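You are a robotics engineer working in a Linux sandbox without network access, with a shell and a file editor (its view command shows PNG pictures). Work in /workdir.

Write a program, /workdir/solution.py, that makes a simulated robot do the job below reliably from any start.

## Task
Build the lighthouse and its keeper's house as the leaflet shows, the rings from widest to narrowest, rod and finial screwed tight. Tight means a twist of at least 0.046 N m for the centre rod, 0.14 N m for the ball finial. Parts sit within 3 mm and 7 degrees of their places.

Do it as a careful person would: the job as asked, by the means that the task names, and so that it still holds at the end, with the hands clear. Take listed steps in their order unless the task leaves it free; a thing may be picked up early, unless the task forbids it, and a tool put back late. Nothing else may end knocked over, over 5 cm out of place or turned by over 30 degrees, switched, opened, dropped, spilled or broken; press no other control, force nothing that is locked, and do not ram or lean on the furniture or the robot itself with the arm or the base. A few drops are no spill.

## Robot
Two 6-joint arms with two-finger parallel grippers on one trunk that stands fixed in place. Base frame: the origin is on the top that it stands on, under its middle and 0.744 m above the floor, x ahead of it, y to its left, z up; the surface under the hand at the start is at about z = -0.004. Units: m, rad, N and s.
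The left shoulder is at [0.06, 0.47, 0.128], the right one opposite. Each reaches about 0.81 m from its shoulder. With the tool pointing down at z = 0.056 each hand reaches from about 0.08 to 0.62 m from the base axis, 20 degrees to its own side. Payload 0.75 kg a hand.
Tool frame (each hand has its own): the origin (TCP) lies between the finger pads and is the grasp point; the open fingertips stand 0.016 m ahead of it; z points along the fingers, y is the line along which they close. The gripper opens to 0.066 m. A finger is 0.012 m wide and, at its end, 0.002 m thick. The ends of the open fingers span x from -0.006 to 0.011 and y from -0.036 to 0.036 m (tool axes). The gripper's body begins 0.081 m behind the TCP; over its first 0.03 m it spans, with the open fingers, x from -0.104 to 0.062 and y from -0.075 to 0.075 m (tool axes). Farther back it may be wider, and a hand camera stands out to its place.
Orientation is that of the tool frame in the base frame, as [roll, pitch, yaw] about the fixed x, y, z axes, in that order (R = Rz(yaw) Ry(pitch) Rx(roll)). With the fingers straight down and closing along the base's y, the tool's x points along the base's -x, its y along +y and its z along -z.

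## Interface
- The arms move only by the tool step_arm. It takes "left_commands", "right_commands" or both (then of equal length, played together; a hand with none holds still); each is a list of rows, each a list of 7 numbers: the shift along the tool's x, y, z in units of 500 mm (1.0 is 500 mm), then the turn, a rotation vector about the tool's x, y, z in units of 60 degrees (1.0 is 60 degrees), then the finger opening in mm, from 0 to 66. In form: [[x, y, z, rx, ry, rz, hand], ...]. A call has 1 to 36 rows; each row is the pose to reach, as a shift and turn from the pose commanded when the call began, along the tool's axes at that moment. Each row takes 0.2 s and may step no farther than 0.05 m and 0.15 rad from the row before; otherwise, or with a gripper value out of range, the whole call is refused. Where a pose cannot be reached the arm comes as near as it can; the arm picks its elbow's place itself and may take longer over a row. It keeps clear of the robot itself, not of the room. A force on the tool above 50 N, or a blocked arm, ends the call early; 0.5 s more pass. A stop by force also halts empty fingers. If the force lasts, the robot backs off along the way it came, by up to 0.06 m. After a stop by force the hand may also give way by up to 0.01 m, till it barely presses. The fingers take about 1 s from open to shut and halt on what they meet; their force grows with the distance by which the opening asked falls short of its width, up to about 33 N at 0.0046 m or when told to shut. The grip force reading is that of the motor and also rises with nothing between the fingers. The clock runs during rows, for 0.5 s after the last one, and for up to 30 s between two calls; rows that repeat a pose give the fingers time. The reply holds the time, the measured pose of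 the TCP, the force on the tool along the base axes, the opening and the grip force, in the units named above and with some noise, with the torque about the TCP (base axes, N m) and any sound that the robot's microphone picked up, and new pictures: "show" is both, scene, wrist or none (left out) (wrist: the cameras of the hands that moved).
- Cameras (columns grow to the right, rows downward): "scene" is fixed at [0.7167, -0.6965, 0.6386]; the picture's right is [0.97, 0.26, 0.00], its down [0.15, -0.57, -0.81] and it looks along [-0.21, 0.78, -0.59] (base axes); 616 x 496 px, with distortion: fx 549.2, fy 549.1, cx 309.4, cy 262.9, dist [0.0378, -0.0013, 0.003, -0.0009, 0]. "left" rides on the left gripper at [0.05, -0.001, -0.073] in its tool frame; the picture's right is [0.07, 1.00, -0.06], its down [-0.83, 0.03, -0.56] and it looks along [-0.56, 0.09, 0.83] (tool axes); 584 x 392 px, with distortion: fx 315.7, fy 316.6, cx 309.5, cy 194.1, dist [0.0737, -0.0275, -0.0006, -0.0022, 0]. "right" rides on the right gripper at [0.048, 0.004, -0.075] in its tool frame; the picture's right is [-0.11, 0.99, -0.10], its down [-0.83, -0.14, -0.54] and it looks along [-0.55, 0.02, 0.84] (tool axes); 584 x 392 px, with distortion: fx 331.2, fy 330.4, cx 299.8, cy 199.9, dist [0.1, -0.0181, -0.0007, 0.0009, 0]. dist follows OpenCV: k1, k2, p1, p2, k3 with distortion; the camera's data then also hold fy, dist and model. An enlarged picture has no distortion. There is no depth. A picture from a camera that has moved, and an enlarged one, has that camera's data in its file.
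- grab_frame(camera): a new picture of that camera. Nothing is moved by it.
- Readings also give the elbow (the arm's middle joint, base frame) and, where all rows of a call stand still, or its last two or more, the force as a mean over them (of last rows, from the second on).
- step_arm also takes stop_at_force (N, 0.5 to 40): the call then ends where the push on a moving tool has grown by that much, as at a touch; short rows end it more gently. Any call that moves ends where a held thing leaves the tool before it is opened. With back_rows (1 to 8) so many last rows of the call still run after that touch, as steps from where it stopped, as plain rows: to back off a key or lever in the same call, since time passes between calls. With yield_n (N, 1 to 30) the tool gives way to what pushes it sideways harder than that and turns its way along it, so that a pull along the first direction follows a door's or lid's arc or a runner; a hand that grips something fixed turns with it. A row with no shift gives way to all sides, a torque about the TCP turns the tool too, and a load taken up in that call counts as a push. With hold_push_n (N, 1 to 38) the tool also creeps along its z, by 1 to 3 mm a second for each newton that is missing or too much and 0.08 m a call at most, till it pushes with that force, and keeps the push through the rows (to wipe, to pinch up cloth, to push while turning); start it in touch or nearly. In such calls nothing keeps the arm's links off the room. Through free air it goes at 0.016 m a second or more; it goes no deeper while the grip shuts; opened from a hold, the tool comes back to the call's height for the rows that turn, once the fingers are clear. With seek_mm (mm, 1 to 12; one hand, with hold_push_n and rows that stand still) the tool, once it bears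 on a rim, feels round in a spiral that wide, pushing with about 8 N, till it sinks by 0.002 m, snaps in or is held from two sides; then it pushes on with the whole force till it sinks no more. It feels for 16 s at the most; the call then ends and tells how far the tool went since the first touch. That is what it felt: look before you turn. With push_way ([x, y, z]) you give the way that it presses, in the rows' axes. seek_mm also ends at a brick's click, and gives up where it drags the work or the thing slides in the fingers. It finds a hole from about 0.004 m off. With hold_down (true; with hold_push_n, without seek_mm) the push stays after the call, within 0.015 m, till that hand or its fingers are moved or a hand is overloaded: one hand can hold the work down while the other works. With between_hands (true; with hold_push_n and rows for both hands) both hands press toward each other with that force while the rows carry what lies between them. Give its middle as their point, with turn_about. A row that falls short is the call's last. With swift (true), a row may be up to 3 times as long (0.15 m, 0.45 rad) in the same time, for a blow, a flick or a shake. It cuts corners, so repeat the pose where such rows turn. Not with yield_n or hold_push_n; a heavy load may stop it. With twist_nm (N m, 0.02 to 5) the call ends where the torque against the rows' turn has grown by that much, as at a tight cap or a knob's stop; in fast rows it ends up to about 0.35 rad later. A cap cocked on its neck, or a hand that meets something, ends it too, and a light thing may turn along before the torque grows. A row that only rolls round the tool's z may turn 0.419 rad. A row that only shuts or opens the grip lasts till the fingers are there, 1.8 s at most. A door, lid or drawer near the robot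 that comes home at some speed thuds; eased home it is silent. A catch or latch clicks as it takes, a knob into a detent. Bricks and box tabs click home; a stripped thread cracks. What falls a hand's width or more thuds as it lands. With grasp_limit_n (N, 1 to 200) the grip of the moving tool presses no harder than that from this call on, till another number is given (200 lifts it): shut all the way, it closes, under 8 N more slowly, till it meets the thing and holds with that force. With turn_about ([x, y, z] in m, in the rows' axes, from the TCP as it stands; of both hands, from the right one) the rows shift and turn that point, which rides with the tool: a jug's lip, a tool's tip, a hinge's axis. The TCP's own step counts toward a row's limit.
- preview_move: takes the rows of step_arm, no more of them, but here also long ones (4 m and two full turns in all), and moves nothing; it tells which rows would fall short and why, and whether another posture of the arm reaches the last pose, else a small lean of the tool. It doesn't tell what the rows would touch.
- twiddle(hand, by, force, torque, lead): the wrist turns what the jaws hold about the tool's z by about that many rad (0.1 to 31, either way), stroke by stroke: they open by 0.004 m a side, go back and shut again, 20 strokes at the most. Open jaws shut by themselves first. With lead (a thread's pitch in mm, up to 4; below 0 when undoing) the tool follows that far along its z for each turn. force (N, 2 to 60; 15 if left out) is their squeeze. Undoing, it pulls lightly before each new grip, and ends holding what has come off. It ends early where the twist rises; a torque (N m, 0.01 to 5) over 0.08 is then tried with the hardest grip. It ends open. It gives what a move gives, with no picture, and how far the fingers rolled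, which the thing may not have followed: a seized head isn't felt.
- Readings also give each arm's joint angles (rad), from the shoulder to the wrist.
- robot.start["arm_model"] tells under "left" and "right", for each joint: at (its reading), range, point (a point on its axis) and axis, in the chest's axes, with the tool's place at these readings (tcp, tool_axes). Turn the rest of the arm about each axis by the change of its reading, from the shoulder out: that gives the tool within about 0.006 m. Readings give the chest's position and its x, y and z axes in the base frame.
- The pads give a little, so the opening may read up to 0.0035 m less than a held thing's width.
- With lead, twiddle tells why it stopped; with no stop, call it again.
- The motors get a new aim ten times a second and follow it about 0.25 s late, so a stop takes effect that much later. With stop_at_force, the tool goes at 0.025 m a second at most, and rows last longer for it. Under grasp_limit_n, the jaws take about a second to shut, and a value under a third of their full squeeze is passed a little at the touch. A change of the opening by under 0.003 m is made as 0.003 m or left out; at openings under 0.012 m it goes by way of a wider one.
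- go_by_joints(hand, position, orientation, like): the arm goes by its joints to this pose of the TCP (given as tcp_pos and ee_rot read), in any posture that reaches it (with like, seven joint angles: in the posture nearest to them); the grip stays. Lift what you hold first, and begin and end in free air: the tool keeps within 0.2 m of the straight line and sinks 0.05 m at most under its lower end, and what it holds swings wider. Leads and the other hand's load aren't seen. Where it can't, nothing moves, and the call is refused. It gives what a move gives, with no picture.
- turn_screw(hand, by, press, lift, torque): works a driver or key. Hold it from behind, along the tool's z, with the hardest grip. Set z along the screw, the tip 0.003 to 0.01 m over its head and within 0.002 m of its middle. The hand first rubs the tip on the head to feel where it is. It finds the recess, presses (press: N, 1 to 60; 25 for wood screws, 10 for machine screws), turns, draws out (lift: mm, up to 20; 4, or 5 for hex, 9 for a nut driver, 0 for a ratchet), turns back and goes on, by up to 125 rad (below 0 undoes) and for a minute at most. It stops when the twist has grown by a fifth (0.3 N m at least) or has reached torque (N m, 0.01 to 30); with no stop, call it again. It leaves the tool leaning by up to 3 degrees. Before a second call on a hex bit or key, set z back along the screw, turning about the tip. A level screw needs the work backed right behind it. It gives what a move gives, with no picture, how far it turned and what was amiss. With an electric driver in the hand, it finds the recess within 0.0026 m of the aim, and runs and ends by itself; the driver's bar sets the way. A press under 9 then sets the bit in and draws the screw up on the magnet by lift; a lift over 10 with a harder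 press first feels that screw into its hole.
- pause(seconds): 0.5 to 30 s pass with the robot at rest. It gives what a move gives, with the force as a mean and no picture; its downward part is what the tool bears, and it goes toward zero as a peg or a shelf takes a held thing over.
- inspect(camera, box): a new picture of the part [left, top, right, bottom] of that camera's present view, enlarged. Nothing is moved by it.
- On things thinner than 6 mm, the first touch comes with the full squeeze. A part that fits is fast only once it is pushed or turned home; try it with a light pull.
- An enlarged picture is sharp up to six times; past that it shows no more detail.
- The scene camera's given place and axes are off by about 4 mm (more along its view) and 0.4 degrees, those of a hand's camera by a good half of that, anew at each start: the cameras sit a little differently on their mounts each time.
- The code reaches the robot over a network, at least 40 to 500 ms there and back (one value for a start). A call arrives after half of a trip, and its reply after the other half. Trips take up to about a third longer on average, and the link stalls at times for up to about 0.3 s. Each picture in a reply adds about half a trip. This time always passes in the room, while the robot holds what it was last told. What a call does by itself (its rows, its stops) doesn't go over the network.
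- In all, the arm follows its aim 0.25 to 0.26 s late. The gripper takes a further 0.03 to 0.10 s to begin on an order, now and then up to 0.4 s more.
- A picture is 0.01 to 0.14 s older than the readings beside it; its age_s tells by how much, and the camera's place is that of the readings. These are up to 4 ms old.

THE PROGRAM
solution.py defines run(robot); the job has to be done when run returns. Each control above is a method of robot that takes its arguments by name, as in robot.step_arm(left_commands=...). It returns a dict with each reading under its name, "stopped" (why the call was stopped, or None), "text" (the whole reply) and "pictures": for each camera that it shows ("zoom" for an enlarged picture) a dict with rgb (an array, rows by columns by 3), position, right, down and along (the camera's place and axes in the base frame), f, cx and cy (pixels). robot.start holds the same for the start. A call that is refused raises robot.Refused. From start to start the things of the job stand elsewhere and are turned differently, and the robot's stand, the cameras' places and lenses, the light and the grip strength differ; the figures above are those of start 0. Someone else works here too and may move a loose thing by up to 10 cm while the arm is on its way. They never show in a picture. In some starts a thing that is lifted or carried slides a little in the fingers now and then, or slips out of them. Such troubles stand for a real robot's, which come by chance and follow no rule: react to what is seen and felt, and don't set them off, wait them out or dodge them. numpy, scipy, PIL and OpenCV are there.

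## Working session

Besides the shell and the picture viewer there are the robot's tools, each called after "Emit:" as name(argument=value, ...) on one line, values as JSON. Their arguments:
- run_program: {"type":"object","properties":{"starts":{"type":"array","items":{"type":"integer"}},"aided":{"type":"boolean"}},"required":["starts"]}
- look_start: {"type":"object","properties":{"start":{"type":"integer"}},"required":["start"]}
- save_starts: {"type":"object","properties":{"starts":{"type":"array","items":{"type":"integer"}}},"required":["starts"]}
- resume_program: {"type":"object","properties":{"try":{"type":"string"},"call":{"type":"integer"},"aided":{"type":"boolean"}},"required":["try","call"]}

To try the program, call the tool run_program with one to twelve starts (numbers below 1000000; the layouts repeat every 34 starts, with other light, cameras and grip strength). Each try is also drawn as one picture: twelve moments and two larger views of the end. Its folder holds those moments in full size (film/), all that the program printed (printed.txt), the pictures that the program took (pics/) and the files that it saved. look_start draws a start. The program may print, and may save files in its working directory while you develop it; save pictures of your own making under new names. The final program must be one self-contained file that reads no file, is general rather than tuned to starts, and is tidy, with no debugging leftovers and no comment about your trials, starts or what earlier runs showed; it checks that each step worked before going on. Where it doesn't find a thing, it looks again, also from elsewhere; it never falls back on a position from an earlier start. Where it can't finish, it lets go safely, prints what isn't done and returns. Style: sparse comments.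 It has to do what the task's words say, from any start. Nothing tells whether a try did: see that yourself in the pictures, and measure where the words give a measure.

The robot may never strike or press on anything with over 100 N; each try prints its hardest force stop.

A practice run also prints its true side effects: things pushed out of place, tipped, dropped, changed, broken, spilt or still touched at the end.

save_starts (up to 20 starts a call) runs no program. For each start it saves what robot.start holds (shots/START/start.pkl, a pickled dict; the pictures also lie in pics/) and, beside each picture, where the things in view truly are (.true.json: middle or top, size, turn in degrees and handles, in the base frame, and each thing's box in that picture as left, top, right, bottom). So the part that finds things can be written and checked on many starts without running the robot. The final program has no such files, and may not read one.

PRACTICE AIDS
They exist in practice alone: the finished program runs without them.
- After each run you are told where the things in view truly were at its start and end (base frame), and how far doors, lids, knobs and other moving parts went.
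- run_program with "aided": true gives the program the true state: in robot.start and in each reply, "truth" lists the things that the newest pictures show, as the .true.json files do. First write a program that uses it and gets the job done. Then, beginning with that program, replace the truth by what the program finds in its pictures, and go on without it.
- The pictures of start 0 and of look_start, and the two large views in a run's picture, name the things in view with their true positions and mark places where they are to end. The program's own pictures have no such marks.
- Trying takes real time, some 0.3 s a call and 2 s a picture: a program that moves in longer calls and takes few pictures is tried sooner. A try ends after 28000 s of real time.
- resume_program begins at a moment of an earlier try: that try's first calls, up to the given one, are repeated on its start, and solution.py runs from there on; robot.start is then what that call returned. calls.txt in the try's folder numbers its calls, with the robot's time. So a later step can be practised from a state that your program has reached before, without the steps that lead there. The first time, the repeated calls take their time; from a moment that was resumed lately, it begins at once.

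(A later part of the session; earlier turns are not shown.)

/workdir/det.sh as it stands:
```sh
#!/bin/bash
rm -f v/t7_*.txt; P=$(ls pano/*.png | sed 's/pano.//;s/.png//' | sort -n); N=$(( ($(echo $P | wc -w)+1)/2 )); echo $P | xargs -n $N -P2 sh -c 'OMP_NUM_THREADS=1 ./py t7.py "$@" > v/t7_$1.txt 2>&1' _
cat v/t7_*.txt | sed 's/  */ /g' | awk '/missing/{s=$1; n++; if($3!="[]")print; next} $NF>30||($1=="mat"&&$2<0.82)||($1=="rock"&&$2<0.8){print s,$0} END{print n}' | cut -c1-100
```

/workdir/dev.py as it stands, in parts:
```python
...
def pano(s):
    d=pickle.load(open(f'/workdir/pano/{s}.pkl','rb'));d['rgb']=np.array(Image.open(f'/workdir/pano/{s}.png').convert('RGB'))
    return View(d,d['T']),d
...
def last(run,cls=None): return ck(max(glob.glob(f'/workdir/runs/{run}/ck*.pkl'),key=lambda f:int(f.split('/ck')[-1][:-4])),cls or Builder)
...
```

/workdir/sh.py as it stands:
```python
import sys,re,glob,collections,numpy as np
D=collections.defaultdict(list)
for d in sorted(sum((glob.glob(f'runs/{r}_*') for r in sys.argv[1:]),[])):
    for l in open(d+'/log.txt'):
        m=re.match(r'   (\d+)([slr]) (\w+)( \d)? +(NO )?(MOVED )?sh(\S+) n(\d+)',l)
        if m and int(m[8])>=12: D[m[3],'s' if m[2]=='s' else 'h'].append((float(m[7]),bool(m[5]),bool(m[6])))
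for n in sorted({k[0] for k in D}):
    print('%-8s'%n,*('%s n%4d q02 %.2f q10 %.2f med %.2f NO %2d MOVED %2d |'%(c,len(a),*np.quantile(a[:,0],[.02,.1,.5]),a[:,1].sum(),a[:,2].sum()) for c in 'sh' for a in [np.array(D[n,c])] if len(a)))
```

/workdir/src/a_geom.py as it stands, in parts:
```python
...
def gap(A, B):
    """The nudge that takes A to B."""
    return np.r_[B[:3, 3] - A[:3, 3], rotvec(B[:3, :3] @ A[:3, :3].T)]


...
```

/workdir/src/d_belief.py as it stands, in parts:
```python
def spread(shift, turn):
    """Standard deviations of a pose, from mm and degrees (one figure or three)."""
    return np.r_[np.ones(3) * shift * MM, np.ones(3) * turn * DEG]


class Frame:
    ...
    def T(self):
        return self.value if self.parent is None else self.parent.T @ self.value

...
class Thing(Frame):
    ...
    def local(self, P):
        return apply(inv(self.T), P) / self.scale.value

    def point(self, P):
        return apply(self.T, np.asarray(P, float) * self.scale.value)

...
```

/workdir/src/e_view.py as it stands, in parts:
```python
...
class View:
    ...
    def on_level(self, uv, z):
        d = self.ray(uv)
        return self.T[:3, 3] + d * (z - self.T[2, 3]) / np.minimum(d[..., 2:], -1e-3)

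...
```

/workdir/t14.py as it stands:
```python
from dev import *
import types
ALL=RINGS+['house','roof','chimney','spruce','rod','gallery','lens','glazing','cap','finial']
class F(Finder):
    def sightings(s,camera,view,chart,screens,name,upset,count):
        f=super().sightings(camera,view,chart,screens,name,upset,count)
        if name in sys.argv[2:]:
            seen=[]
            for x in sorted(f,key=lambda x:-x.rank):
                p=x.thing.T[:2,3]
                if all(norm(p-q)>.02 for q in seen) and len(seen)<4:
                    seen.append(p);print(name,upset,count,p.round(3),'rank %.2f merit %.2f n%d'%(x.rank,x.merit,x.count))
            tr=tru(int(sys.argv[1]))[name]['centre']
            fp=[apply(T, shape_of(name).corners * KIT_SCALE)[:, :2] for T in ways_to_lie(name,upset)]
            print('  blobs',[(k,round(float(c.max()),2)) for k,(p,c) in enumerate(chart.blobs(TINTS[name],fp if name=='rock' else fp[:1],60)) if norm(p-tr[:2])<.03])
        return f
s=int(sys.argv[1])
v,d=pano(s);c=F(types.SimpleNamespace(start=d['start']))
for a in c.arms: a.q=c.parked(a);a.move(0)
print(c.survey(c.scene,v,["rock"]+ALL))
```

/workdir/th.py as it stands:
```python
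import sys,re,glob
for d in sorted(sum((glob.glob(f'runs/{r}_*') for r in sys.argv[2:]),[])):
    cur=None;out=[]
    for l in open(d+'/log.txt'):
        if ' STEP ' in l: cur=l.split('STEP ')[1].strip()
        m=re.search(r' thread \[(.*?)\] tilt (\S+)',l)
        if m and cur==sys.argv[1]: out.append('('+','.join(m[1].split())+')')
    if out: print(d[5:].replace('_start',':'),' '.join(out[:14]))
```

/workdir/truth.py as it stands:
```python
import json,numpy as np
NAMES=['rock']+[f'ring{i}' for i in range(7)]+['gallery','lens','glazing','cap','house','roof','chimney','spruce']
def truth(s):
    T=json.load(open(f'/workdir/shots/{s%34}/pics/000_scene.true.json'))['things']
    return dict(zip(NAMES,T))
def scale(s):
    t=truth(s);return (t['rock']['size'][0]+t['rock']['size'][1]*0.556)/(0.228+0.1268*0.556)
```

```bash
cd /workdir; ./py t14.py 126 rock | head -4; ./py -c "
from dev import *
c=last('030_start126');v,d=pano(126);print(gap(v.T,c.scene.T)/spread(1,1));m=c.things['mat'];print(m.T[:3,3]);v.T=c.scene.T
for u in [(282,652),(1302,1268),(1545,945)]: print(m.local(v.on_level(np.array(u),m.point((0,0,6.7))[2])))
"
```

```text
rock False 12 [ 0.43 -0.01] rank 0.63 merit 0.53 n216
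  blobs [(0, 0.42)]
rock False 30 [ 0.43 -0.01] rank 0.63 merit 0.53 n216
  blobs [(0, 0.42)]
[17.   -3.42 10.57  0.28 -0.15 -0.5 ]
[ 0.49 -0.01 -0.  ]
[ 150.77 -434.77    6.47]
[141.36 401.35   7.67]
[-152.82  397.57    6.87]
```

```bash
cd /workdir; ./py t13.py; rm -rf runs/026_*/pics runs/028_*/pics runs/029_*/pics runs/027_*/pics; cp -r src old/src_r031; ./build.sh exp/hook.py exp/full.py
```

```text
lost sight of the finial 2.5332603454589844
14.972018718719482 [-0.  0.  0.]
```

Emit:
run_program(starts=[145,156,158,159,160,161,162,164,165,167,168,169], aided=true)

```text
start 145: the program ran to its end; ended at 648 s after 156 calls; force stops 0; side effects: none; picture: runs/031_start145/film.png
truly, at the start (base frame, m): rock base middle [0.439, -0.007, 0.013], turned 84.0 degrees; tower ring middle [0.669, -0.22, 0.008], turned -179.0 degrees; tower ring middle [0.448, -0.182, 0.01], turned -20.0 degrees; tower ring middle [0.429, 0.152, 0.01], turned 10.0 degrees; tower ring middle [0.537, -0.288, 0.01], turned 48.0 degrees; tower ring middle [0.513, 0.26, 0.01], turned 39.0 degrees; tower ring middle [0.623, 0.073, 0.01], turned -115.0 degrees; tower ring middle [0.543, 0.105, 0.01], turned 125.0 degrees; gallery middle [0.391, -0.25, 0.007], turned -103.0 degrees; beacon lens middle [0.617, 0.271, 0.008], turned 164.0 degrees; lamp glazing middle [0.323, 0.245, 0.01], turned -37.0 degrees; tower roof middle [0.565, -0.369, 0.007], turned 45.0 degrees; keeper house middle [0.371, 0.315, 0.018], turned -113.0 degrees; house roof middle [0.458, -0.37, 0.012], turned -16.0 degrees; chimney middle [0.463, 0.378, 0.008], turned -72.0 degrees; toy spruce middle [0.493, -0.445, 0.028], turned -169.0 degrees
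truly, at the end (base frame, m): rock base middle [0.44, -0.007, 0.013], turned 84.0 degrees; tower ring middle [0.669, -0.22, 0.008], turned -179.0 degrees; tower ring middle [0.448, -0.182, 0.01], turned -20.0 degrees; tower ring middle [0.429, 0.152, 0.01], turned 10.0 degrees; tower ring middle [0.537, -0.288, 0.01], turned 48.0 degrees; tower ring middle [0.513, 0.26, 0.01], turned 39.0 degrees; tower ring middle [0.623, 0.073, 0.01], turned -115.0 degrees; tower ring middle [0.543, 0.105, 0.01], turned 125.0 degrees; gallery middle [0.391, -0.25, 0.007], turned -103.0 degrees; beacon lens middle [0.617, 0.271, 0.008], turned 164.0 degrees; lamp glazing middle [0.323, 0.245, 0.01], turned -37.0 degrees; tower roof middle [0.565, -0.369, 0.007], turned 45.0 degrees; keeper house middle [0.449, -0.043, 0.036], turned -96.0 degrees; house roof middle [0.458, -0.37, 0.012], turned -16.0 degrees; chimney middle [0.463, 0.378, 0.008], turned -72.0 degrees; toy spruce middle [0.401, -0.095, 0.046], turned 127.0 degrees
Setback: no hand can bring the roof to its place
Setback: no hand can bring the roof to its place
Setback: no hand can bring the roof to its place
Setback: no hand can bring the roof to its place
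Setback: no hand can bring the roof to its place
Setback: no hand can bring the roof to its place
Setback: no hand can bring the roof to its place
Setback: no hand can bring the roof to its place
Setback: no hand can bring the roof to its place
Setback: no hand can bring the roof to its place
Setback: no hand can bring the roof to its place
Setback: no hand can bring the roof to its place

start 156: the program ran to its end; ended at 1915 s after 994 calls; force stops 0; side effects: none; picture: runs/031_start156/film.png
truly, at the start (base frame, m): rock base middle [0.405, -0.079, 0.013], turned 92.0 degrees; tower ring middle [0.479, -0.355, 0.01], turned 60.0 degrees; tower ring middle [0.383, -0.364, 0.01], turned -55.0 degrees; tower ring middle [0.278, -0.353, 0.005], turned -119.0 degrees; tower ring middle [0.412, 0.131, 0.01], turned -94.0 degrees; tower ring middle [0.601, -0.275, 0.01], turned -43.0 degrees; tower ring middle [0.506, 0.294, 0.01], turned -99.0 degrees; tower ring middle [0.558, -0.46, 0.01], turned 73.0 degrees; gallery middle [0.388, -0.267, 0.007], turned -60.0 degrees; beacon lens middle [0.594, -0.087, 0.009], turned 20.0 degrees; lamp glazing middle [0.272, 0.186, 0.007], turned -37.0 degrees; tower roof middle [0.598, -0.166, 0.007], turned -138.0 degrees; keeper house middle [0.353, 0.235, 0.018], turned -100.0 degrees; house roof middle [0.35, 0.133, 0.013], turned 97.0 degrees; chimney middle [0.426, 0.288, 0.009], turned -159.0 degrees; toy spruce middle [0.548, -0.321, 0.027], turned -165.0 degrees
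truly, at the end (base frame, m): rock base middle [0.41, -0.074, 0.013], turned 92.0 degrees; tower ring middle [0.409, -0.021, 0.027], turned -14.0 degrees; tower ring middle [0.409, -0.021, 0.05], turned -68.0 degrees; tower ring middle [0.408, -0.021, 0.073], turned 179.0 degrees; tower ring middle [0.408, -0.021, 0.095], turned -52.0 degrees; tower ring middle [0.408, -0.021, 0.118], turned 36.0 degrees; tower ring middle [0.408, -0.021, 0.141], turned -80.0 degrees; tower ring middle [0.408, -0.021, 0.163], turned -172.0 degrees; gallery middle [0.408, -0.021, 0.183], turned 40.0 degrees; beacon lens middle [0.408, -0.021, 0.194], turned 25.0 degrees; lamp glazing middle [0.408, -0.022, 0.195], turned 43.0 degrees; tower roof middle [0.408, -0.021, 0.217], turned -71.0 degrees; keeper house middle [0.423, -0.106, 0.035], turned -88.0 degrees; house roof middle [0.423, -0.106, 0.06], turned 92.0 degrees; chimney middle [0.423, -0.107, 0.076], turned -91.0 degrees; toy spruce middle [0.385, -0.161, 0.044], turned -155.0 degrees

start 158: the program ran to its end; ended at 1607 s after 1118 calls; force stops 0; side effects: none; picture: runs/031_start158/film.png
truly, at the start (base frame, m): rock base middle [0.461, -0.049, 0.018], turned 71.0 degrees; tower ring middle [0.645, -0.148, 0.015], turned 84.0 degrees; tower ring middle [0.433, -0.226, 0.015], turned -59.0 degrees; tower ring middle [0.416, -0.306, 0.015], turned 70.0 degrees; tower ring middle [0.64, -0.04, 0.015], turned -152.0 degrees; tower ring middle [0.438, -0.452, 0.015], turned 35.0 degrees; tower ring middle [0.344, -0.411, 0.015], turned -51.0 degrees; tower ring middle [0.445, 0.274, 0.015], turned -39.0 degrees; gallery middle [0.454, 0.125, 0.012], turned 21.0 degrees; beacon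 lens middle [0.466, 0.334, 0.014], turned -180.0 degrees; lamp glazing middle [0.549, 0.218, 0.018], turned -140.0 degrees; tower roof middle [0.658, 0.243, 0.012], turned 28.0 degrees; keeper house middle [0.391, 0.237, 0.023], turned -104.0 degrees; house roof middle [0.32, -0.308, 0.016], turned -55.0 degrees; chimney middle [0.387, 0.393, 0.005], turned -176.0 degrees; toy spruce middle [0.528, -0.394, 0.033], turned 49.0 degrees
truly, at the end (base frame, m): rock base middle [0.461, -0.049, 0.018], turned 71.0 degrees; tower ring middle [0.645, -0.148, 0.015], turned 84.0 degrees; tower ring middle [0.433, -0.226, 0.015], turned -59.0 degrees; tower ring middle [0.416, -0.306, 0.015], turned 70.0 degrees; tower ring middle [0.64, -0.04, 0.015], turned -152.0 degrees; tower ring middle [0.438, -0.451, 0.015], turned 35.0 degrees; tower ring middle [0.344, -0.411, 0.015], turned -51.0 degrees; tower ring middle [0.445, 0.274, 0.015], turned -39.0 degrees; gallery middle [0.454, 0.125, 0.012], turned 21.0 degrees; beacon lens middle [0.466, 0.334, 0.014], turned -180.0 degrees; lamp glazing middle [0.549, 0.218, 0.018], turned -140.0 degrees; tower roof middle [0.658, 0.243, 0.012], turned 28.0 degrees; keeper house middle [0.462, -0.084, 0.041], turned -109.0 degrees; house roof middle [0.462, -0.084, 0.067], turned 71.0 degrees; chimney middle [0.387, 0.393, 0.005], turned -176.0 degrees; toy spruce middle [0.404, -0.124, 0.051], turned 85.0 degrees
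Setback: lost sight of the chimney
Setback: lost sight of the chimney
Setback: lost sight of the chimney
Setback: lost sight of the chimney
Setback: no room to take the chimney
Setback: lost sight of the chimney
Setback: lost sight of the chimney
Setback: lost sight of the chimney
Setback: lost sight of the chimney
Setback: lost sight of the chimney
Setback: lost sight of the chimney
Setback: lost sight of the chimney

start 159: the program ran to its end; ended at 2073 s after 1080 calls; force stops 0; side effects: none; picture: runs/031_start159/film.png
truly, at the start (base frame, m): rock base middle [0.4, -0.112, 0.014], turned 68.0 degrees; tower ring middle [0.535, -0.431, 0.011], turned -14.0 degrees; tower ring middle [0.388, 0.04, 0.011], turned 164.0 degrees; tower ring middle [0.226, -0.373, 0.005], turned -25.0 degrees; tower ring middle [0.409, -0.37, 0.011], turned -148.0 degrees; tower ring middle [0.526, 0.055, 0.011], turned -69.0 degrees; tower ring middle [0.335, -0.558, 0.005], turned -96.0 degrees; tower ring middle [0.408, 0.205, 0.011], turned 57.0 degrees; gallery middle [0.333, -0.353, 0.008], turned -115.0 degrees; beacon lens middle [0.588, -0.059, 0.01], turned 128.0 degrees; lamp glazing middle [0.508, 0.236, 0.014], turned -30.0 degrees; tower roof middle [0.558, -0.307, 0.008], turned -9.0 degrees; keeper house middle [0.31, 0.2, 0.013], turned 34.0 degrees; house roof middle [0.308, -0.478, 0.014], turned -60.0 degrees; chimney middle [0.593, 0.114, 0.01], turned -105.0 degrees; toy spruce middle [0.494, -0.499, 0.029], turned 136.0 degrees
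truly, at the end (base frame, m): rock base middle [0.399, -0.107, 0.014], turned 65.0 degrees; tower ring middle [0.421, -0.057, 0.029], turned -129.0 degrees; tower ring middle [0.421, -0.057, 0.052], turned -166.0 degrees; tower ring middle [0.422, -0.057, 0.075], turned -78.0 degrees; tower ring middle [0.422, -0.058, 0.098], turned -30.0 degrees; tower ring middle [0.421, -0.057, 0.121], turned -40.0 degrees; tower ring middle [0.422, -0.057, 0.144], turned 66.0 degrees; tower ring middle [0.422, -0.057, 0.167], turned 118.0 degrees; gallery middle [0.421, -0.057, 0.187], turned -51.0 degrees; beacon lens middle [0.421, -0.057, 0.198], turned 74.0 degrees; lamp glazing middle [0.421, -0.057, 0.199], turned -82.0 degrees; tower roof middle [0.421, -0.057, 0.222], turned -36.0 degrees; keeper house middle [0.396, -0.14, 0.036], turned 65.0 degrees; house roof middle [0.395, -0.14, 0.062], turned -115.0 degrees; chimney middle [0.395, -0.141, 0.078], turned -100.0 degrees; toy spruce middle [0.337, -0.174, 0.046], turned -170.0 degrees
Setback: lost sight of the house

start 160: the program ran to its end; ended at 2324 s after 1048 calls; force stops 0; side effects: none; picture: runs/031_start160/film.png
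truly, at the start (base frame, m): rock base middle [0.421, -0.006, 0.019], turned 93.0 degrees; tower ring middle [0.57, -0.415, 0.016], turned -173.0 degrees; tower ring middle [0.284, 0.262, 0.014], turned -82.0 degrees; tower ring middle [0.358, -0.372, 0.01], turned 30.0 degrees; tower ring middle [0.633, -0.052, 0.016], turned -60.0 degrees; tower ring middle [0.553, 0.252, 0.016], turned 120.0 degrees; tower ring middle [0.536, 0.358, 0.016], turned 140.0 degrees; tower ring middle [0.664, -0.225, 0.016], turned 157.0 degrees; gallery middle [0.413, -0.215, 0.013], turned -94.0 degrees; beacon lens middle [0.494, 0.112, 0.014], turned 174.0 degrees; lamp glazing middle [0.333, 0.175, 0.019], turned -129.0 degrees; tower roof middle [0.435, -0.423, 0.013], turned 9.0 degrees; keeper house middle [0.333, 0.318, 0.024], turned 178.0 degrees; house roof middle [0.424, -0.304, 0.018], turned -19.0 degrees; chimney middle [0.332, 0.373, 0.014], turned -71.0 degrees; toy spruce middle [0.648, -0.337, 0.034], turned -8.0 degrees
truly, at the end (base frame, m): rock base middle [0.422, -0.003, 0.019], turned 92.0 degrees; tower ring middle [0.42, 0.053, 0.034], turned -129.0 degrees; tower ring middle [0.42, 0.054, 0.058], turned -38.0 degrees; tower ring middle [0.419, 0.053, 0.082], turned -179.0 degrees; tower ring middle [0.419, 0.053, 0.106], turned -52.0 degrees; tower ring middle [0.42, 0.053, 0.13], turned -4.0 degrees; tower ring middle [0.42, 0.054, 0.154], turned 41.0 degrees; tower ring middle [0.42, 0.053, 0.177], turned -136.0 degrees; gallery middle [0.419, 0.053, 0.198], turned -158.0 degrees; beacon lens middle [0.42, 0.053, 0.21], turned -165.0 degrees; lamp glazing middle [0.42, 0.053, 0.21], turned 143.0 degrees; tower roof middle [0.42, 0.053, 0.234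], turned 149.0 degrees; keeper house middle [0.435, -0.036, 0.042], turned 92.0 degrees; house roof middle [0.435, -0.036, 0.068], turned -88.0 degrees; chimney middle [0.436, -0.037, 0.085], turned 153.0 degrees; toy spruce middle [0.396, -0.095, 0.052], turned 11.0 degrees
Setback: lost sight of the spruce

start 161: the program ran to its end; ended at 1768 s after 872 calls; force stops 0; side effects: none; picture: runs/031_start161/film.png
truly, at the start (base frame, m): rock base middle [0.419, 0.063, 0.019], turned 99.0 degrees; tower ring middle [0.408, -0.38, 0.014], turned 78.0 degrees; tower ring middle [0.285, 0.343, 0.01], turned -136.0 degrees; tower ring middle [0.351, -0.217, 0.014], turned -65.0 degrees; tower ring middle [0.511, 0.4, 0.016], turned 96.0 degrees; tower ring middle [0.52, -0.099, 0.016], turned 50.0 degrees; tower ring middle [0.65, -0.094, 0.015], turned 99.0 degrees; tower ring middle [0.37, 0.223, 0.016], turned 110.0 degrees; gallery middle [0.383, -0.106, 0.013], turned 107.0 degrees; beacon lens middle [0.599, 0.129, 0.015], turned 42.0 degrees; lamp glazing middle [0.55, 0.329, 0.019], turned -139.0 degrees; tower roof middle [0.547, -0.342, 0.013], turned 106.0 degrees; keeper house middle [0.419, 0.286, 0.024], turned 4.0 degrees; house roof middle [0.397, -0.29, 0.019], turned 47.0 degrees; chimney middle [0.374, 0.426, 0.015], turned 1.0 degrees; toy spruce middle [0.569, -0.272, 0.034], turned -97.0 degrees
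truly, at the end (base frame, m): rock base middle [0.419, 0.064, 0.019], turned 99.0 degrees; tower ring middle [0.411, 0.118, 0.034], turned -120.0 degrees; tower ring middle [0.41, 0.118, 0.057], turned -154.0 degrees; tower ring middle [0.411, 0.118, 0.08], turned -139.0 degrees; tower ring middle [0.411, 0.118, 0.103], turned 98.0 degrees; tower ring middle [0.411, 0.118, 0.126], turned 29.0 degrees; tower ring middle [0.411, 0.118, 0.149], turned 125.0 degrees; tower ring middle [0.411, 0.118, 0.173], turned 164.0 degrees; gallery middle [0.411, 0.117, 0.193], turned 133.0 degrees; beacon lens middle [0.411, 0.118, 0.204], turned 26.0 degrees; lamp glazing middle [0.41, 0.117, 0.204], turned -123.0 degrees; tower roof middle [0.411, 0.118, 0.228], turned 85.0 degrees; keeper house middle [0.435, 0.033, 0.041], turned -81.0 degrees; house roof middle [0.435, 0.033, 0.067], turned -82.0 degrees; chimney middle [0.436, 0.033, 0.083], turned 28.0 degrees; toy spruce middle [0.404, -0.027, 0.051], turned -82.0 degrees

start 162: the program ran to its end; ended at 2316 s after 1216 calls; force stops 0; side effects: none; picture: runs/031_start162/film.png
truly, at the start (base frame, m): rock base middle [0.458, -0.048, 0.015], turned 85.0 degrees; tower ring middle [0.425, -0.292, 0.012], turned 101.0 degrees; tower ring middle [0.588, 0.201, 0.012], turned 170.0 degrees; tower ring middle [0.654, -0.147, 0.012], turned -74.0 degrees; tower ring middle [0.396, 0.101, 0.012], turned -53.0 degrees; tower ring middle [0.463, -0.48, 0.012], turned 69.0 degrees; tower ring middle [0.638, -0.343, 0.012], turned 34.0 degrees; tower ring middle [0.54, 0.269, 0.012], turned -131.0 degrees; gallery middle [0.339, -0.324, 0.003], turned -166.0 degrees; beacon lens middle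 [0.524, 0.124, 0.01], turned -104.0 degrees; lamp glazing middle [0.388, 0.178, 0.015], turned -113.0 degrees; tower roof middle [0.598, -0.268, 0.009], turned -23.0 degrees; keeper house middle [0.375, 0.299, 0.02], turned 34.0 degrees; house roof middle [0.422, -0.398, 0.014], turned 81.0 degrees; chimney middle [0.533, 0.356, 0.004], turned 117.0 degrees; toy spruce middle [0.519, -0.313, 0.029], turned 49.0 degrees
truly, at the end (base frame, m): rock base middle [0.469, -0.045, 0.015], turned 78.0 degrees; tower ring middle [0.481, 0.009, 0.029], turned 50.0 degrees; tower ring middle [0.481, 0.009, 0.053], turned 165.0 degrees; tower ring middle [0.481, 0.009, 0.076], turned -82.0 degrees; tower ring middle [0.481, 0.009, 0.1], turned 13.0 degrees; tower ring middle [0.481, 0.009, 0.124], turned 29.0 degrees; tower ring middle [0.481, 0.009, 0.147], turned 30.0 degrees; tower ring middle [0.48, 0.009, 0.171], turned 139.0 degrees; gallery middle [0.481, 0.009, 0.191], turned 128.0 degrees; beacon lens middle [0.481, 0.009, 0.202], turned -64.0 degrees; lamp glazing middle [0.48, 0.009, 0.203], turned -37.0 degrees; tower roof middle [0.48, 0.009, 0.226], turned -43.0 degrees; keeper house middle [0.473, -0.08, 0.037], turned 77.0 degrees; house roof middle [0.473, -0.08, 0.063], turned 77.0 degrees; chimney middle [0.472, -0.081, 0.08], turned 5.0 degrees; toy spruce middle [0.422, -0.126, 0.047], turned 55.0 degrees

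start 164: the program ran to its end; ended at 2319 s after 1130 calls; force stops 0; side effects: none; picture: runs/031_start164/film.png
truly, at the start (base frame, m): rock base middle [0.437, -0.092, 0.017], turned 96.0 degrees; tower ring middle [0.631, -0.124, 0.013], turned -141.0 degrees; tower ring middle [0.342, -0.271, 0.014], turned 24.0 degrees; tower ring middle [0.307, -0.354, 0.014], turned -119.0 degrees; tower ring middle [0.602, 0.225, 0.014], turned -123.0 degrees; tower ring middle [0.509, -0.367, 0.014], turned -100.0 degrees; tower ring middle [0.349, -0.443, 0.014], turned -157.0 degrees; tower ring middle [0.422, 0.12, 0.014], turned 104.0 degrees; gallery middle [0.462, 0.23, 0.011], turned -60.0 degrees; beacon lens middle [0.649, -0.032, 0.01], turned 9.0 degrees; lamp glazing middle [0.656, 0.128, 0.017], turned -60.0 degrees; tower roof middle [0.607, -0.199, 0.011], turned 109.0 degrees; keeper house middle [0.382, 0.292, 0.016], turned -145.0 degrees; house roof middle [0.234, -0.442, 0.011], turned 150.0 degrees; chimney middle [0.633, 0.047, 0.013], turned -48.0 degrees; toy spruce middle [0.452, -0.441, 0.031], turned -75.0 degrees
truly, at the end (base frame, m): rock base middle [0.438, -0.089, 0.017], turned 95.0 degrees; tower ring middle [0.434, -0.037, 0.031], turned -128.0 degrees; tower ring middle [0.435, -0.037, 0.053], turned -108.0 degrees; tower ring middle [0.434, -0.037, 0.075], turned -175.0 degrees; tower ring middle [0.434, -0.037, 0.097], turned 165.0 degrees; tower ring middle [0.434, -0.037, 0.12], turned 19.0 degrees; tower ring middle [0.435, -0.037, 0.142], turned 164.0 degrees; tower ring middle [0.434, -0.037, 0.164], turned 128.0 degrees; gallery middle [0.434, -0.037, 0.183], turned -1.0 degrees;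 beacon lens middle [0.434, -0.037, 0.194], turned 59.0 degrees; lamp glazing middle [0.434, -0.038, 0.194], turned -84.0 degrees; tower roof middle [0.434, -0.037, 0.217], turned 161.0 degrees; keeper house middle [0.452, -0.119, 0.038], turned -85.0 degrees; house roof middle [0.453, -0.12, 0.063], turned -85.0 degrees; chimney middle [0.453, -0.119, 0.079], turned -75.0 degrees; toy spruce middle [0.418, -0.174, 0.048], turned -64.0 degrees

start 165: the program ran to its end; ended at 2024 s after 970 calls; force stops 0; side effects: none; picture: runs/031_start165/film.png
truly, at the start (base frame, m): rock base middle [0.4, -0.049, 0.013], turned 88.0 degrees; tower ring middle [0.418, -0.219, 0.01], turned -18.0 degrees; tower ring middle [0.381, 0.306, 0.004], turned -70.0 degrees; tower ring middle [0.319, -0.306, 0.01], turned 109.0 degrees; tower ring middle [0.462, 0.389, 0.007], turned 48.0 degrees; tower ring middle [0.407, -0.422, 0.01], turned 147.0 degrees; tower ring middle [0.536, -0.243, 0.01], turned 84.0 degrees; tower ring middle [0.571, 0.364, 0.004], turned -39.0 degrees; gallery middle [0.34, -0.227, 0.007], turned 163.0 degrees; beacon lens middle [0.672, 0.277, 0.009], turned 19.0 degrees; lamp glazing middle [0.437, 0.234, 0.013], turned -121.0 degrees; tower roof middle [0.557, -0.314, 0.007], turned 25.0 degrees; keeper house middle [0.455, 0.124, 0.018], turned -62.0 degrees; house roof middle [0.233, -0.357, 0.01], turned -42.0 degrees; chimney middle [0.631, -0.016, 0.009], turned 163.0 degrees; toy spruce middle [0.48, -0.378, 0.027], turned 16.0 degrees
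truly, at the end (base frame, m): rock base middle [0.403, -0.043, 0.013], turned 84.0 degrees; tower ring middle [0.409, 0.011, 0.027], turned -113.0 degrees; tower ring middle [0.409, 0.011, 0.05], turned -117.0 degrees; tower ring middle [0.409, 0.011, 0.074], turned -109.0 degrees; tower ring middle [0.409, 0.011, 0.097], turned -124.0 degrees; tower ring middle [0.409, 0.011, 0.12], turned -48.0 degrees; tower ring middle [0.409, 0.011, 0.143], turned -170.0 degrees; tower ring middle [0.409, 0.011, 0.166], turned -135.0 degrees; gallery middle [0.409, 0.011, 0.186], turned 102.0 degrees; beacon lens middle [0.409, 0.011, 0.197], turned -25.0 degrees; lamp glazing middle [0.408, 0.012, 0.198], turned 132.0 degrees; tower roof middle [0.409, 0.011, 0.221], turned 133.0 degrees; keeper house middle [0.412, -0.076, 0.035], turned -96.0 degrees; house roof middle [0.412, -0.076, 0.061], turned 84.0 degrees; chimney middle [0.412, -0.076, 0.077], turned -114.0 degrees; toy spruce middle [0.366, -0.127, 0.045], turned -69.0 degrees

start 167: the program ran to its end; ended at 2184 s after 1069 calls; force stops 0; side effects: none; picture: runs/031_start167/film.png
truly, at the start (base frame, m): rock base middle [0.44, 0.027, 0.014], turned 79.0 degrees; tower ring middle [0.35, -0.37, 0.011], turned -59.0 degrees; tower ring middle [0.417, 0.201, 0.011], turned -6.0 degrees; tower ring middle [0.391, -0.232, 0.011], turned -51.0 degrees; tower ring middle [0.397, -0.168, 0.011], turned -131.0 degrees; tower ring middle [0.497, -0.145, 0.011], turned -75.0 degrees; tower ring middle [0.532, -0.322, 0.011], turned -166.0 degrees; tower ring middle [0.667, 0.108, 0.011], turned -48.0 degrees; gallery middle [0.27, -0.345, 0.003], turned -7.0 degrees; beacon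 lens middle [0.62, 0.165, 0.01], turned 3.0 degrees; lamp glazing middle [0.466, 0.335, 0.014], turned 41.0 degrees; tower roof middle [0.511, -0.38, 0.009], turned -176.0 degrees; keeper house middle [0.418, 0.362, 0.019], turned 164.0 degrees; house roof middle [0.603, 0.352, 0.014], turned 123.0 degrees; chimney middle [0.68, 0.256, 0.01], turned 51.0 degrees; toy spruce middle [0.443, -0.427, 0.023], turned 150.0 degrees
truly, at the end (base frame, m): rock base middle [0.443, 0.035, 0.014], turned 77.0 degrees; tower ring middle [0.455, 0.088, 0.029], turned -152.0 degrees; tower ring middle [0.456, 0.088, 0.052], turned -33.0 degrees; tower ring middle [0.455, 0.088, 0.075], turned -46.0 degrees; tower ring middle [0.455, 0.089, 0.098], turned -127.0 degrees; tower ring middle [0.455, 0.088, 0.122], turned -104.0 degrees; tower ring middle [0.455, 0.089, 0.145], turned 163.0 degrees; tower ring middle [0.456, 0.088, 0.168], turned -80.0 degrees; gallery middle [0.456, 0.089, 0.188], turned -75.0 degrees; beacon lens middle [0.455, 0.088, 0.199], turned -29.0 degrees; lamp glazing middle [0.455, 0.089, 0.2], turned -62.0 degrees; tower roof middle [0.455, 0.088, 0.223], turned 139.0 degrees; keeper house middle [0.448, 0.001, 0.037], turned -103.0 degrees; house roof middle [0.448, 0.001, 0.062], turned 77.0 degrees; chimney middle [0.449, 0.001, 0.079], turned -16.0 degrees; toy spruce middle [0.396, -0.044, 0.046], turned 80.0 degrees
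Setback: lost sight of the spruce

start 168: the program ran to its end; ended at 1762 s after 653 calls; force stops 0; side effects: none; picture: runs/031_start168/film.png
truly, at the start (base frame, m): rock base middle [0.445, -0.057, 0.02], turned 87.0 degrees; tower ring middle [0.663, 0.043, 0.017], turned -27.0 degrees; tower ring middle [0.418, 0.275, 0.017], turned -101.0 degrees; tower ring middle [0.29, -0.284, 0.015], turned 130.0 degrees; tower ring middle [0.698, 0.193, 0.017], turned -89.0 degrees; tower ring middle [0.506, -0.265, 0.017], turned 1.0 degrees; tower ring middle [0.632, -0.075, 0.017], turned 40.0 degrees; tower ring middle [0.605, 0.335, 0.017], turned -175.0 degrees; gallery middle [0.34, -0.366, 0.014], turned 166.0 degrees; beacon lens middle [0.545, 0.065, 0.016], turned 90.0 degrees; lamp glazing middle [0.423, 0.155, 0.02], turned -131.0 degrees; tower roof middle [0.593, -0.225, 0.014], turned 53.0 degrees; keeper house middle [0.478, 0.308, 0.025], turned -150.0 degrees; house roof middle [0.381, -0.249, 0.02], turned 78.0 degrees; chimney middle [0.54, 0.365, 0.016], turned 65.0 degrees; toy spruce middle [0.467, -0.352, 0.035], turned -29.0 degrees
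truly, at the end (base frame, m): rock base middle [0.447, -0.059, 0.02], turned 86.0 degrees; tower ring middle [0.528, -0.039, 0.037], turned -36.0 degrees; tower ring middle [0.418, 0.275, 0.017], turned -101.0 degrees; tower ring middle [0.29, -0.284, 0.015], turned 130.0 degrees; tower ring middle [0.698, 0.193, 0.017], turned -89.0 degrees; tower ring middle [0.505, -0.265, 0.017], turned 1.0 degrees; tower ring middle [0.632, -0.075, 0.017], turned 40.0 degrees; tower ring middle [0.605, 0.334, 0.017], turned -175.0 degrees; gallery middle [0.34, -0.366, 0.014], turned 166.0 degrees; beacon lens middle [0.545, 0.065, 0.016], turned 90.0 degrees; lamp glazing middle [0.423, 0.155, 0.02], turned -131.0 degrees; tower roof middle [0.593, -0.226, 0.014], turned 53.0 degrees; keeper house middle [0.457, -0.093, 0.043], turned 86.0 degrees; house roof middle [0.458, -0.094, 0.069], turned 86.0 degrees; chimney middle [0.457, -0.094, 0.086], turned -15.0 degrees; toy spruce middle [0.412, -0.146, 0.053], turned -26.0 degrees
Setback: lost sight of the chimney
Setback: the left arm was stopped on its way
Setback: lost sight of the ring 1
Setback: no hand can bring the ring 1 to its place
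Setback: no hand can bring the ring 1 to its place
Setback: no hand can bring the ring 1 to its place
Setback: no hand can bring the ring 1 to its place
Setback: no hand can bring the ring 1 to its place
Setback: no hand can bring the ring 1 to its place
Setback: no hand can bring the ring 1 to its place
Setback: no hand can bring the ring 1 to its place
Setback: no hand can bring the ring 1 to its place
Setback: no hand can bring the ring 1 to its place
Setback: no hand can bring the ring 1 to its place

start 169: the program ran to its end; ended at 2181 s after 1121 calls; force stops 0; side effects: none; picture: runs/031_start169/film.png
truly, at the start (base frame, m): rock base middle [0.475, 0.044, 0.014], turned 94.0 degrees; tower ring middle [0.564, -0.125, 0.011], turned 152.0 degrees; tower ring middle [0.515, 0.244, 0.011], turned -8.0 degrees; tower ring middle [0.416, -0.328, 0.005], turned 114.0 degrees; tower ring middle [0.426, 0.201, 0.011], turned 41.0 degrees; tower ring middle [0.556, -0.24, 0.011], turned 43.0 degrees; tower ring middle [0.582, -0.035, 0.011], turned -12.0 degrees; tower ring middle [0.521, 0.313, 0.011], turned -8.0 degrees; gallery middle [0.499, -0.195, 0.008], turned -132.0 degrees; beacon lens middle [0.453, 0.245, 0.01], turned -105.0 degrees; lamp glazing middle [0.357, 0.282, 0.014], turned 169.0 degrees; tower roof middle [0.641, -0.099, 0.008], turned 163.0 degrees; keeper house middle [0.343, 0.387, 0.019], turned -122.0 degrees; house roof middle [0.482, -0.29, 0.014], turned -113.0 degrees; chimney middle [0.601, 0.263, 0.01], turned 135.0 degrees; toy spruce middle [0.629, -0.364, 0.029], turned 141.0 degrees
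truly, at the end (base frame, m): rock base middle [0.481, 0.047, 0.014], turned 90.0 degrees; tower ring middle [0.482, 0.102, 0.029], turned 122.0 degrees; tower ring middle [0.482, 0.103, 0.052], turned -61.0 degrees; tower ring middle [0.482, 0.102, 0.076], turned 48.0 degrees; tower ring middle [0.482, 0.103, 0.1], turned 86.0 degrees; tower ring middle [0.482, 0.102, 0.123], turned 12.0 degrees; tower ring middle [0.481, 0.102, 0.147], turned -30.0 degrees; tower ring middle [0.482, 0.102, 0.171], turned 21.0 degrees; gallery middle [0.482, 0.102, 0.191], turned -65.0 degrees; beacon lens middle [0.482, 0.102, 0.203], turned -51.0 degrees; lamp glazing middle [0.481, 0.103, 0.203], turned -124.0 degrees; tower roof middle [0.482, 0.103, 0.227], turned 135.0 degrees; keeper house middle [0.493, 0.014, 0.037], turned -90.0 degrees; house roof middle [0.493, 0.014, 0.063], turned -91.0 degrees; chimney middle [0.493, 0.014, 0.08], turned 140.0 degrees; toy spruce middle [0.451, -0.042, 0.047], turned 110.0 degrees
```

```bash
cd /workdir && ls && wc src/*.py
```

```text
__pycache__
at.py
build.sh
cal_views.pkl
calib.py
det.sh
dev.py
ed.py
exp
kin.py
layouts.pkl
lg.sh
lint.py
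models.py
mont.py
obs_hand.pkl
obs_rock.pkl
obs_scene.pkl
old
pano
par.json
pics
py
resume.txt
runs
sh.py
shots
sk.py
solution.py
src
st.sh
start0
t1.py
t10.py
t11.py
t12.py
t13.py
t14.py
t15.py
t16.py
t17.py
t18.py
t2.py
t3.py
t4.py
t5.py
t6.py
t7.py
t8.py
t9.py
th.py
truth.py
v
   171    759   5430 src/a_geom.py
   129    833   6160 src/b_shape.py
   113    769   5805 src/c_kit.py
   128    540   4543 src/d_belief.py
   232   1657  12666 src/e_view.py
    99    762   6092 src/e_zfind.py
   208   1198  10010 src/f_arm.py
   208   1306  11262 src/g_cell.py
   201   1520  11293 src/h_plan.py
   193   1294  10792 src/i_find.py
   175    953   8885 src/j_hand.py
   250   1384  12243 src/k_fit.py
   109    465   4695 src/l_job.py
    10     28    254 src/z_run.py
  2226  13468 110130 total
```

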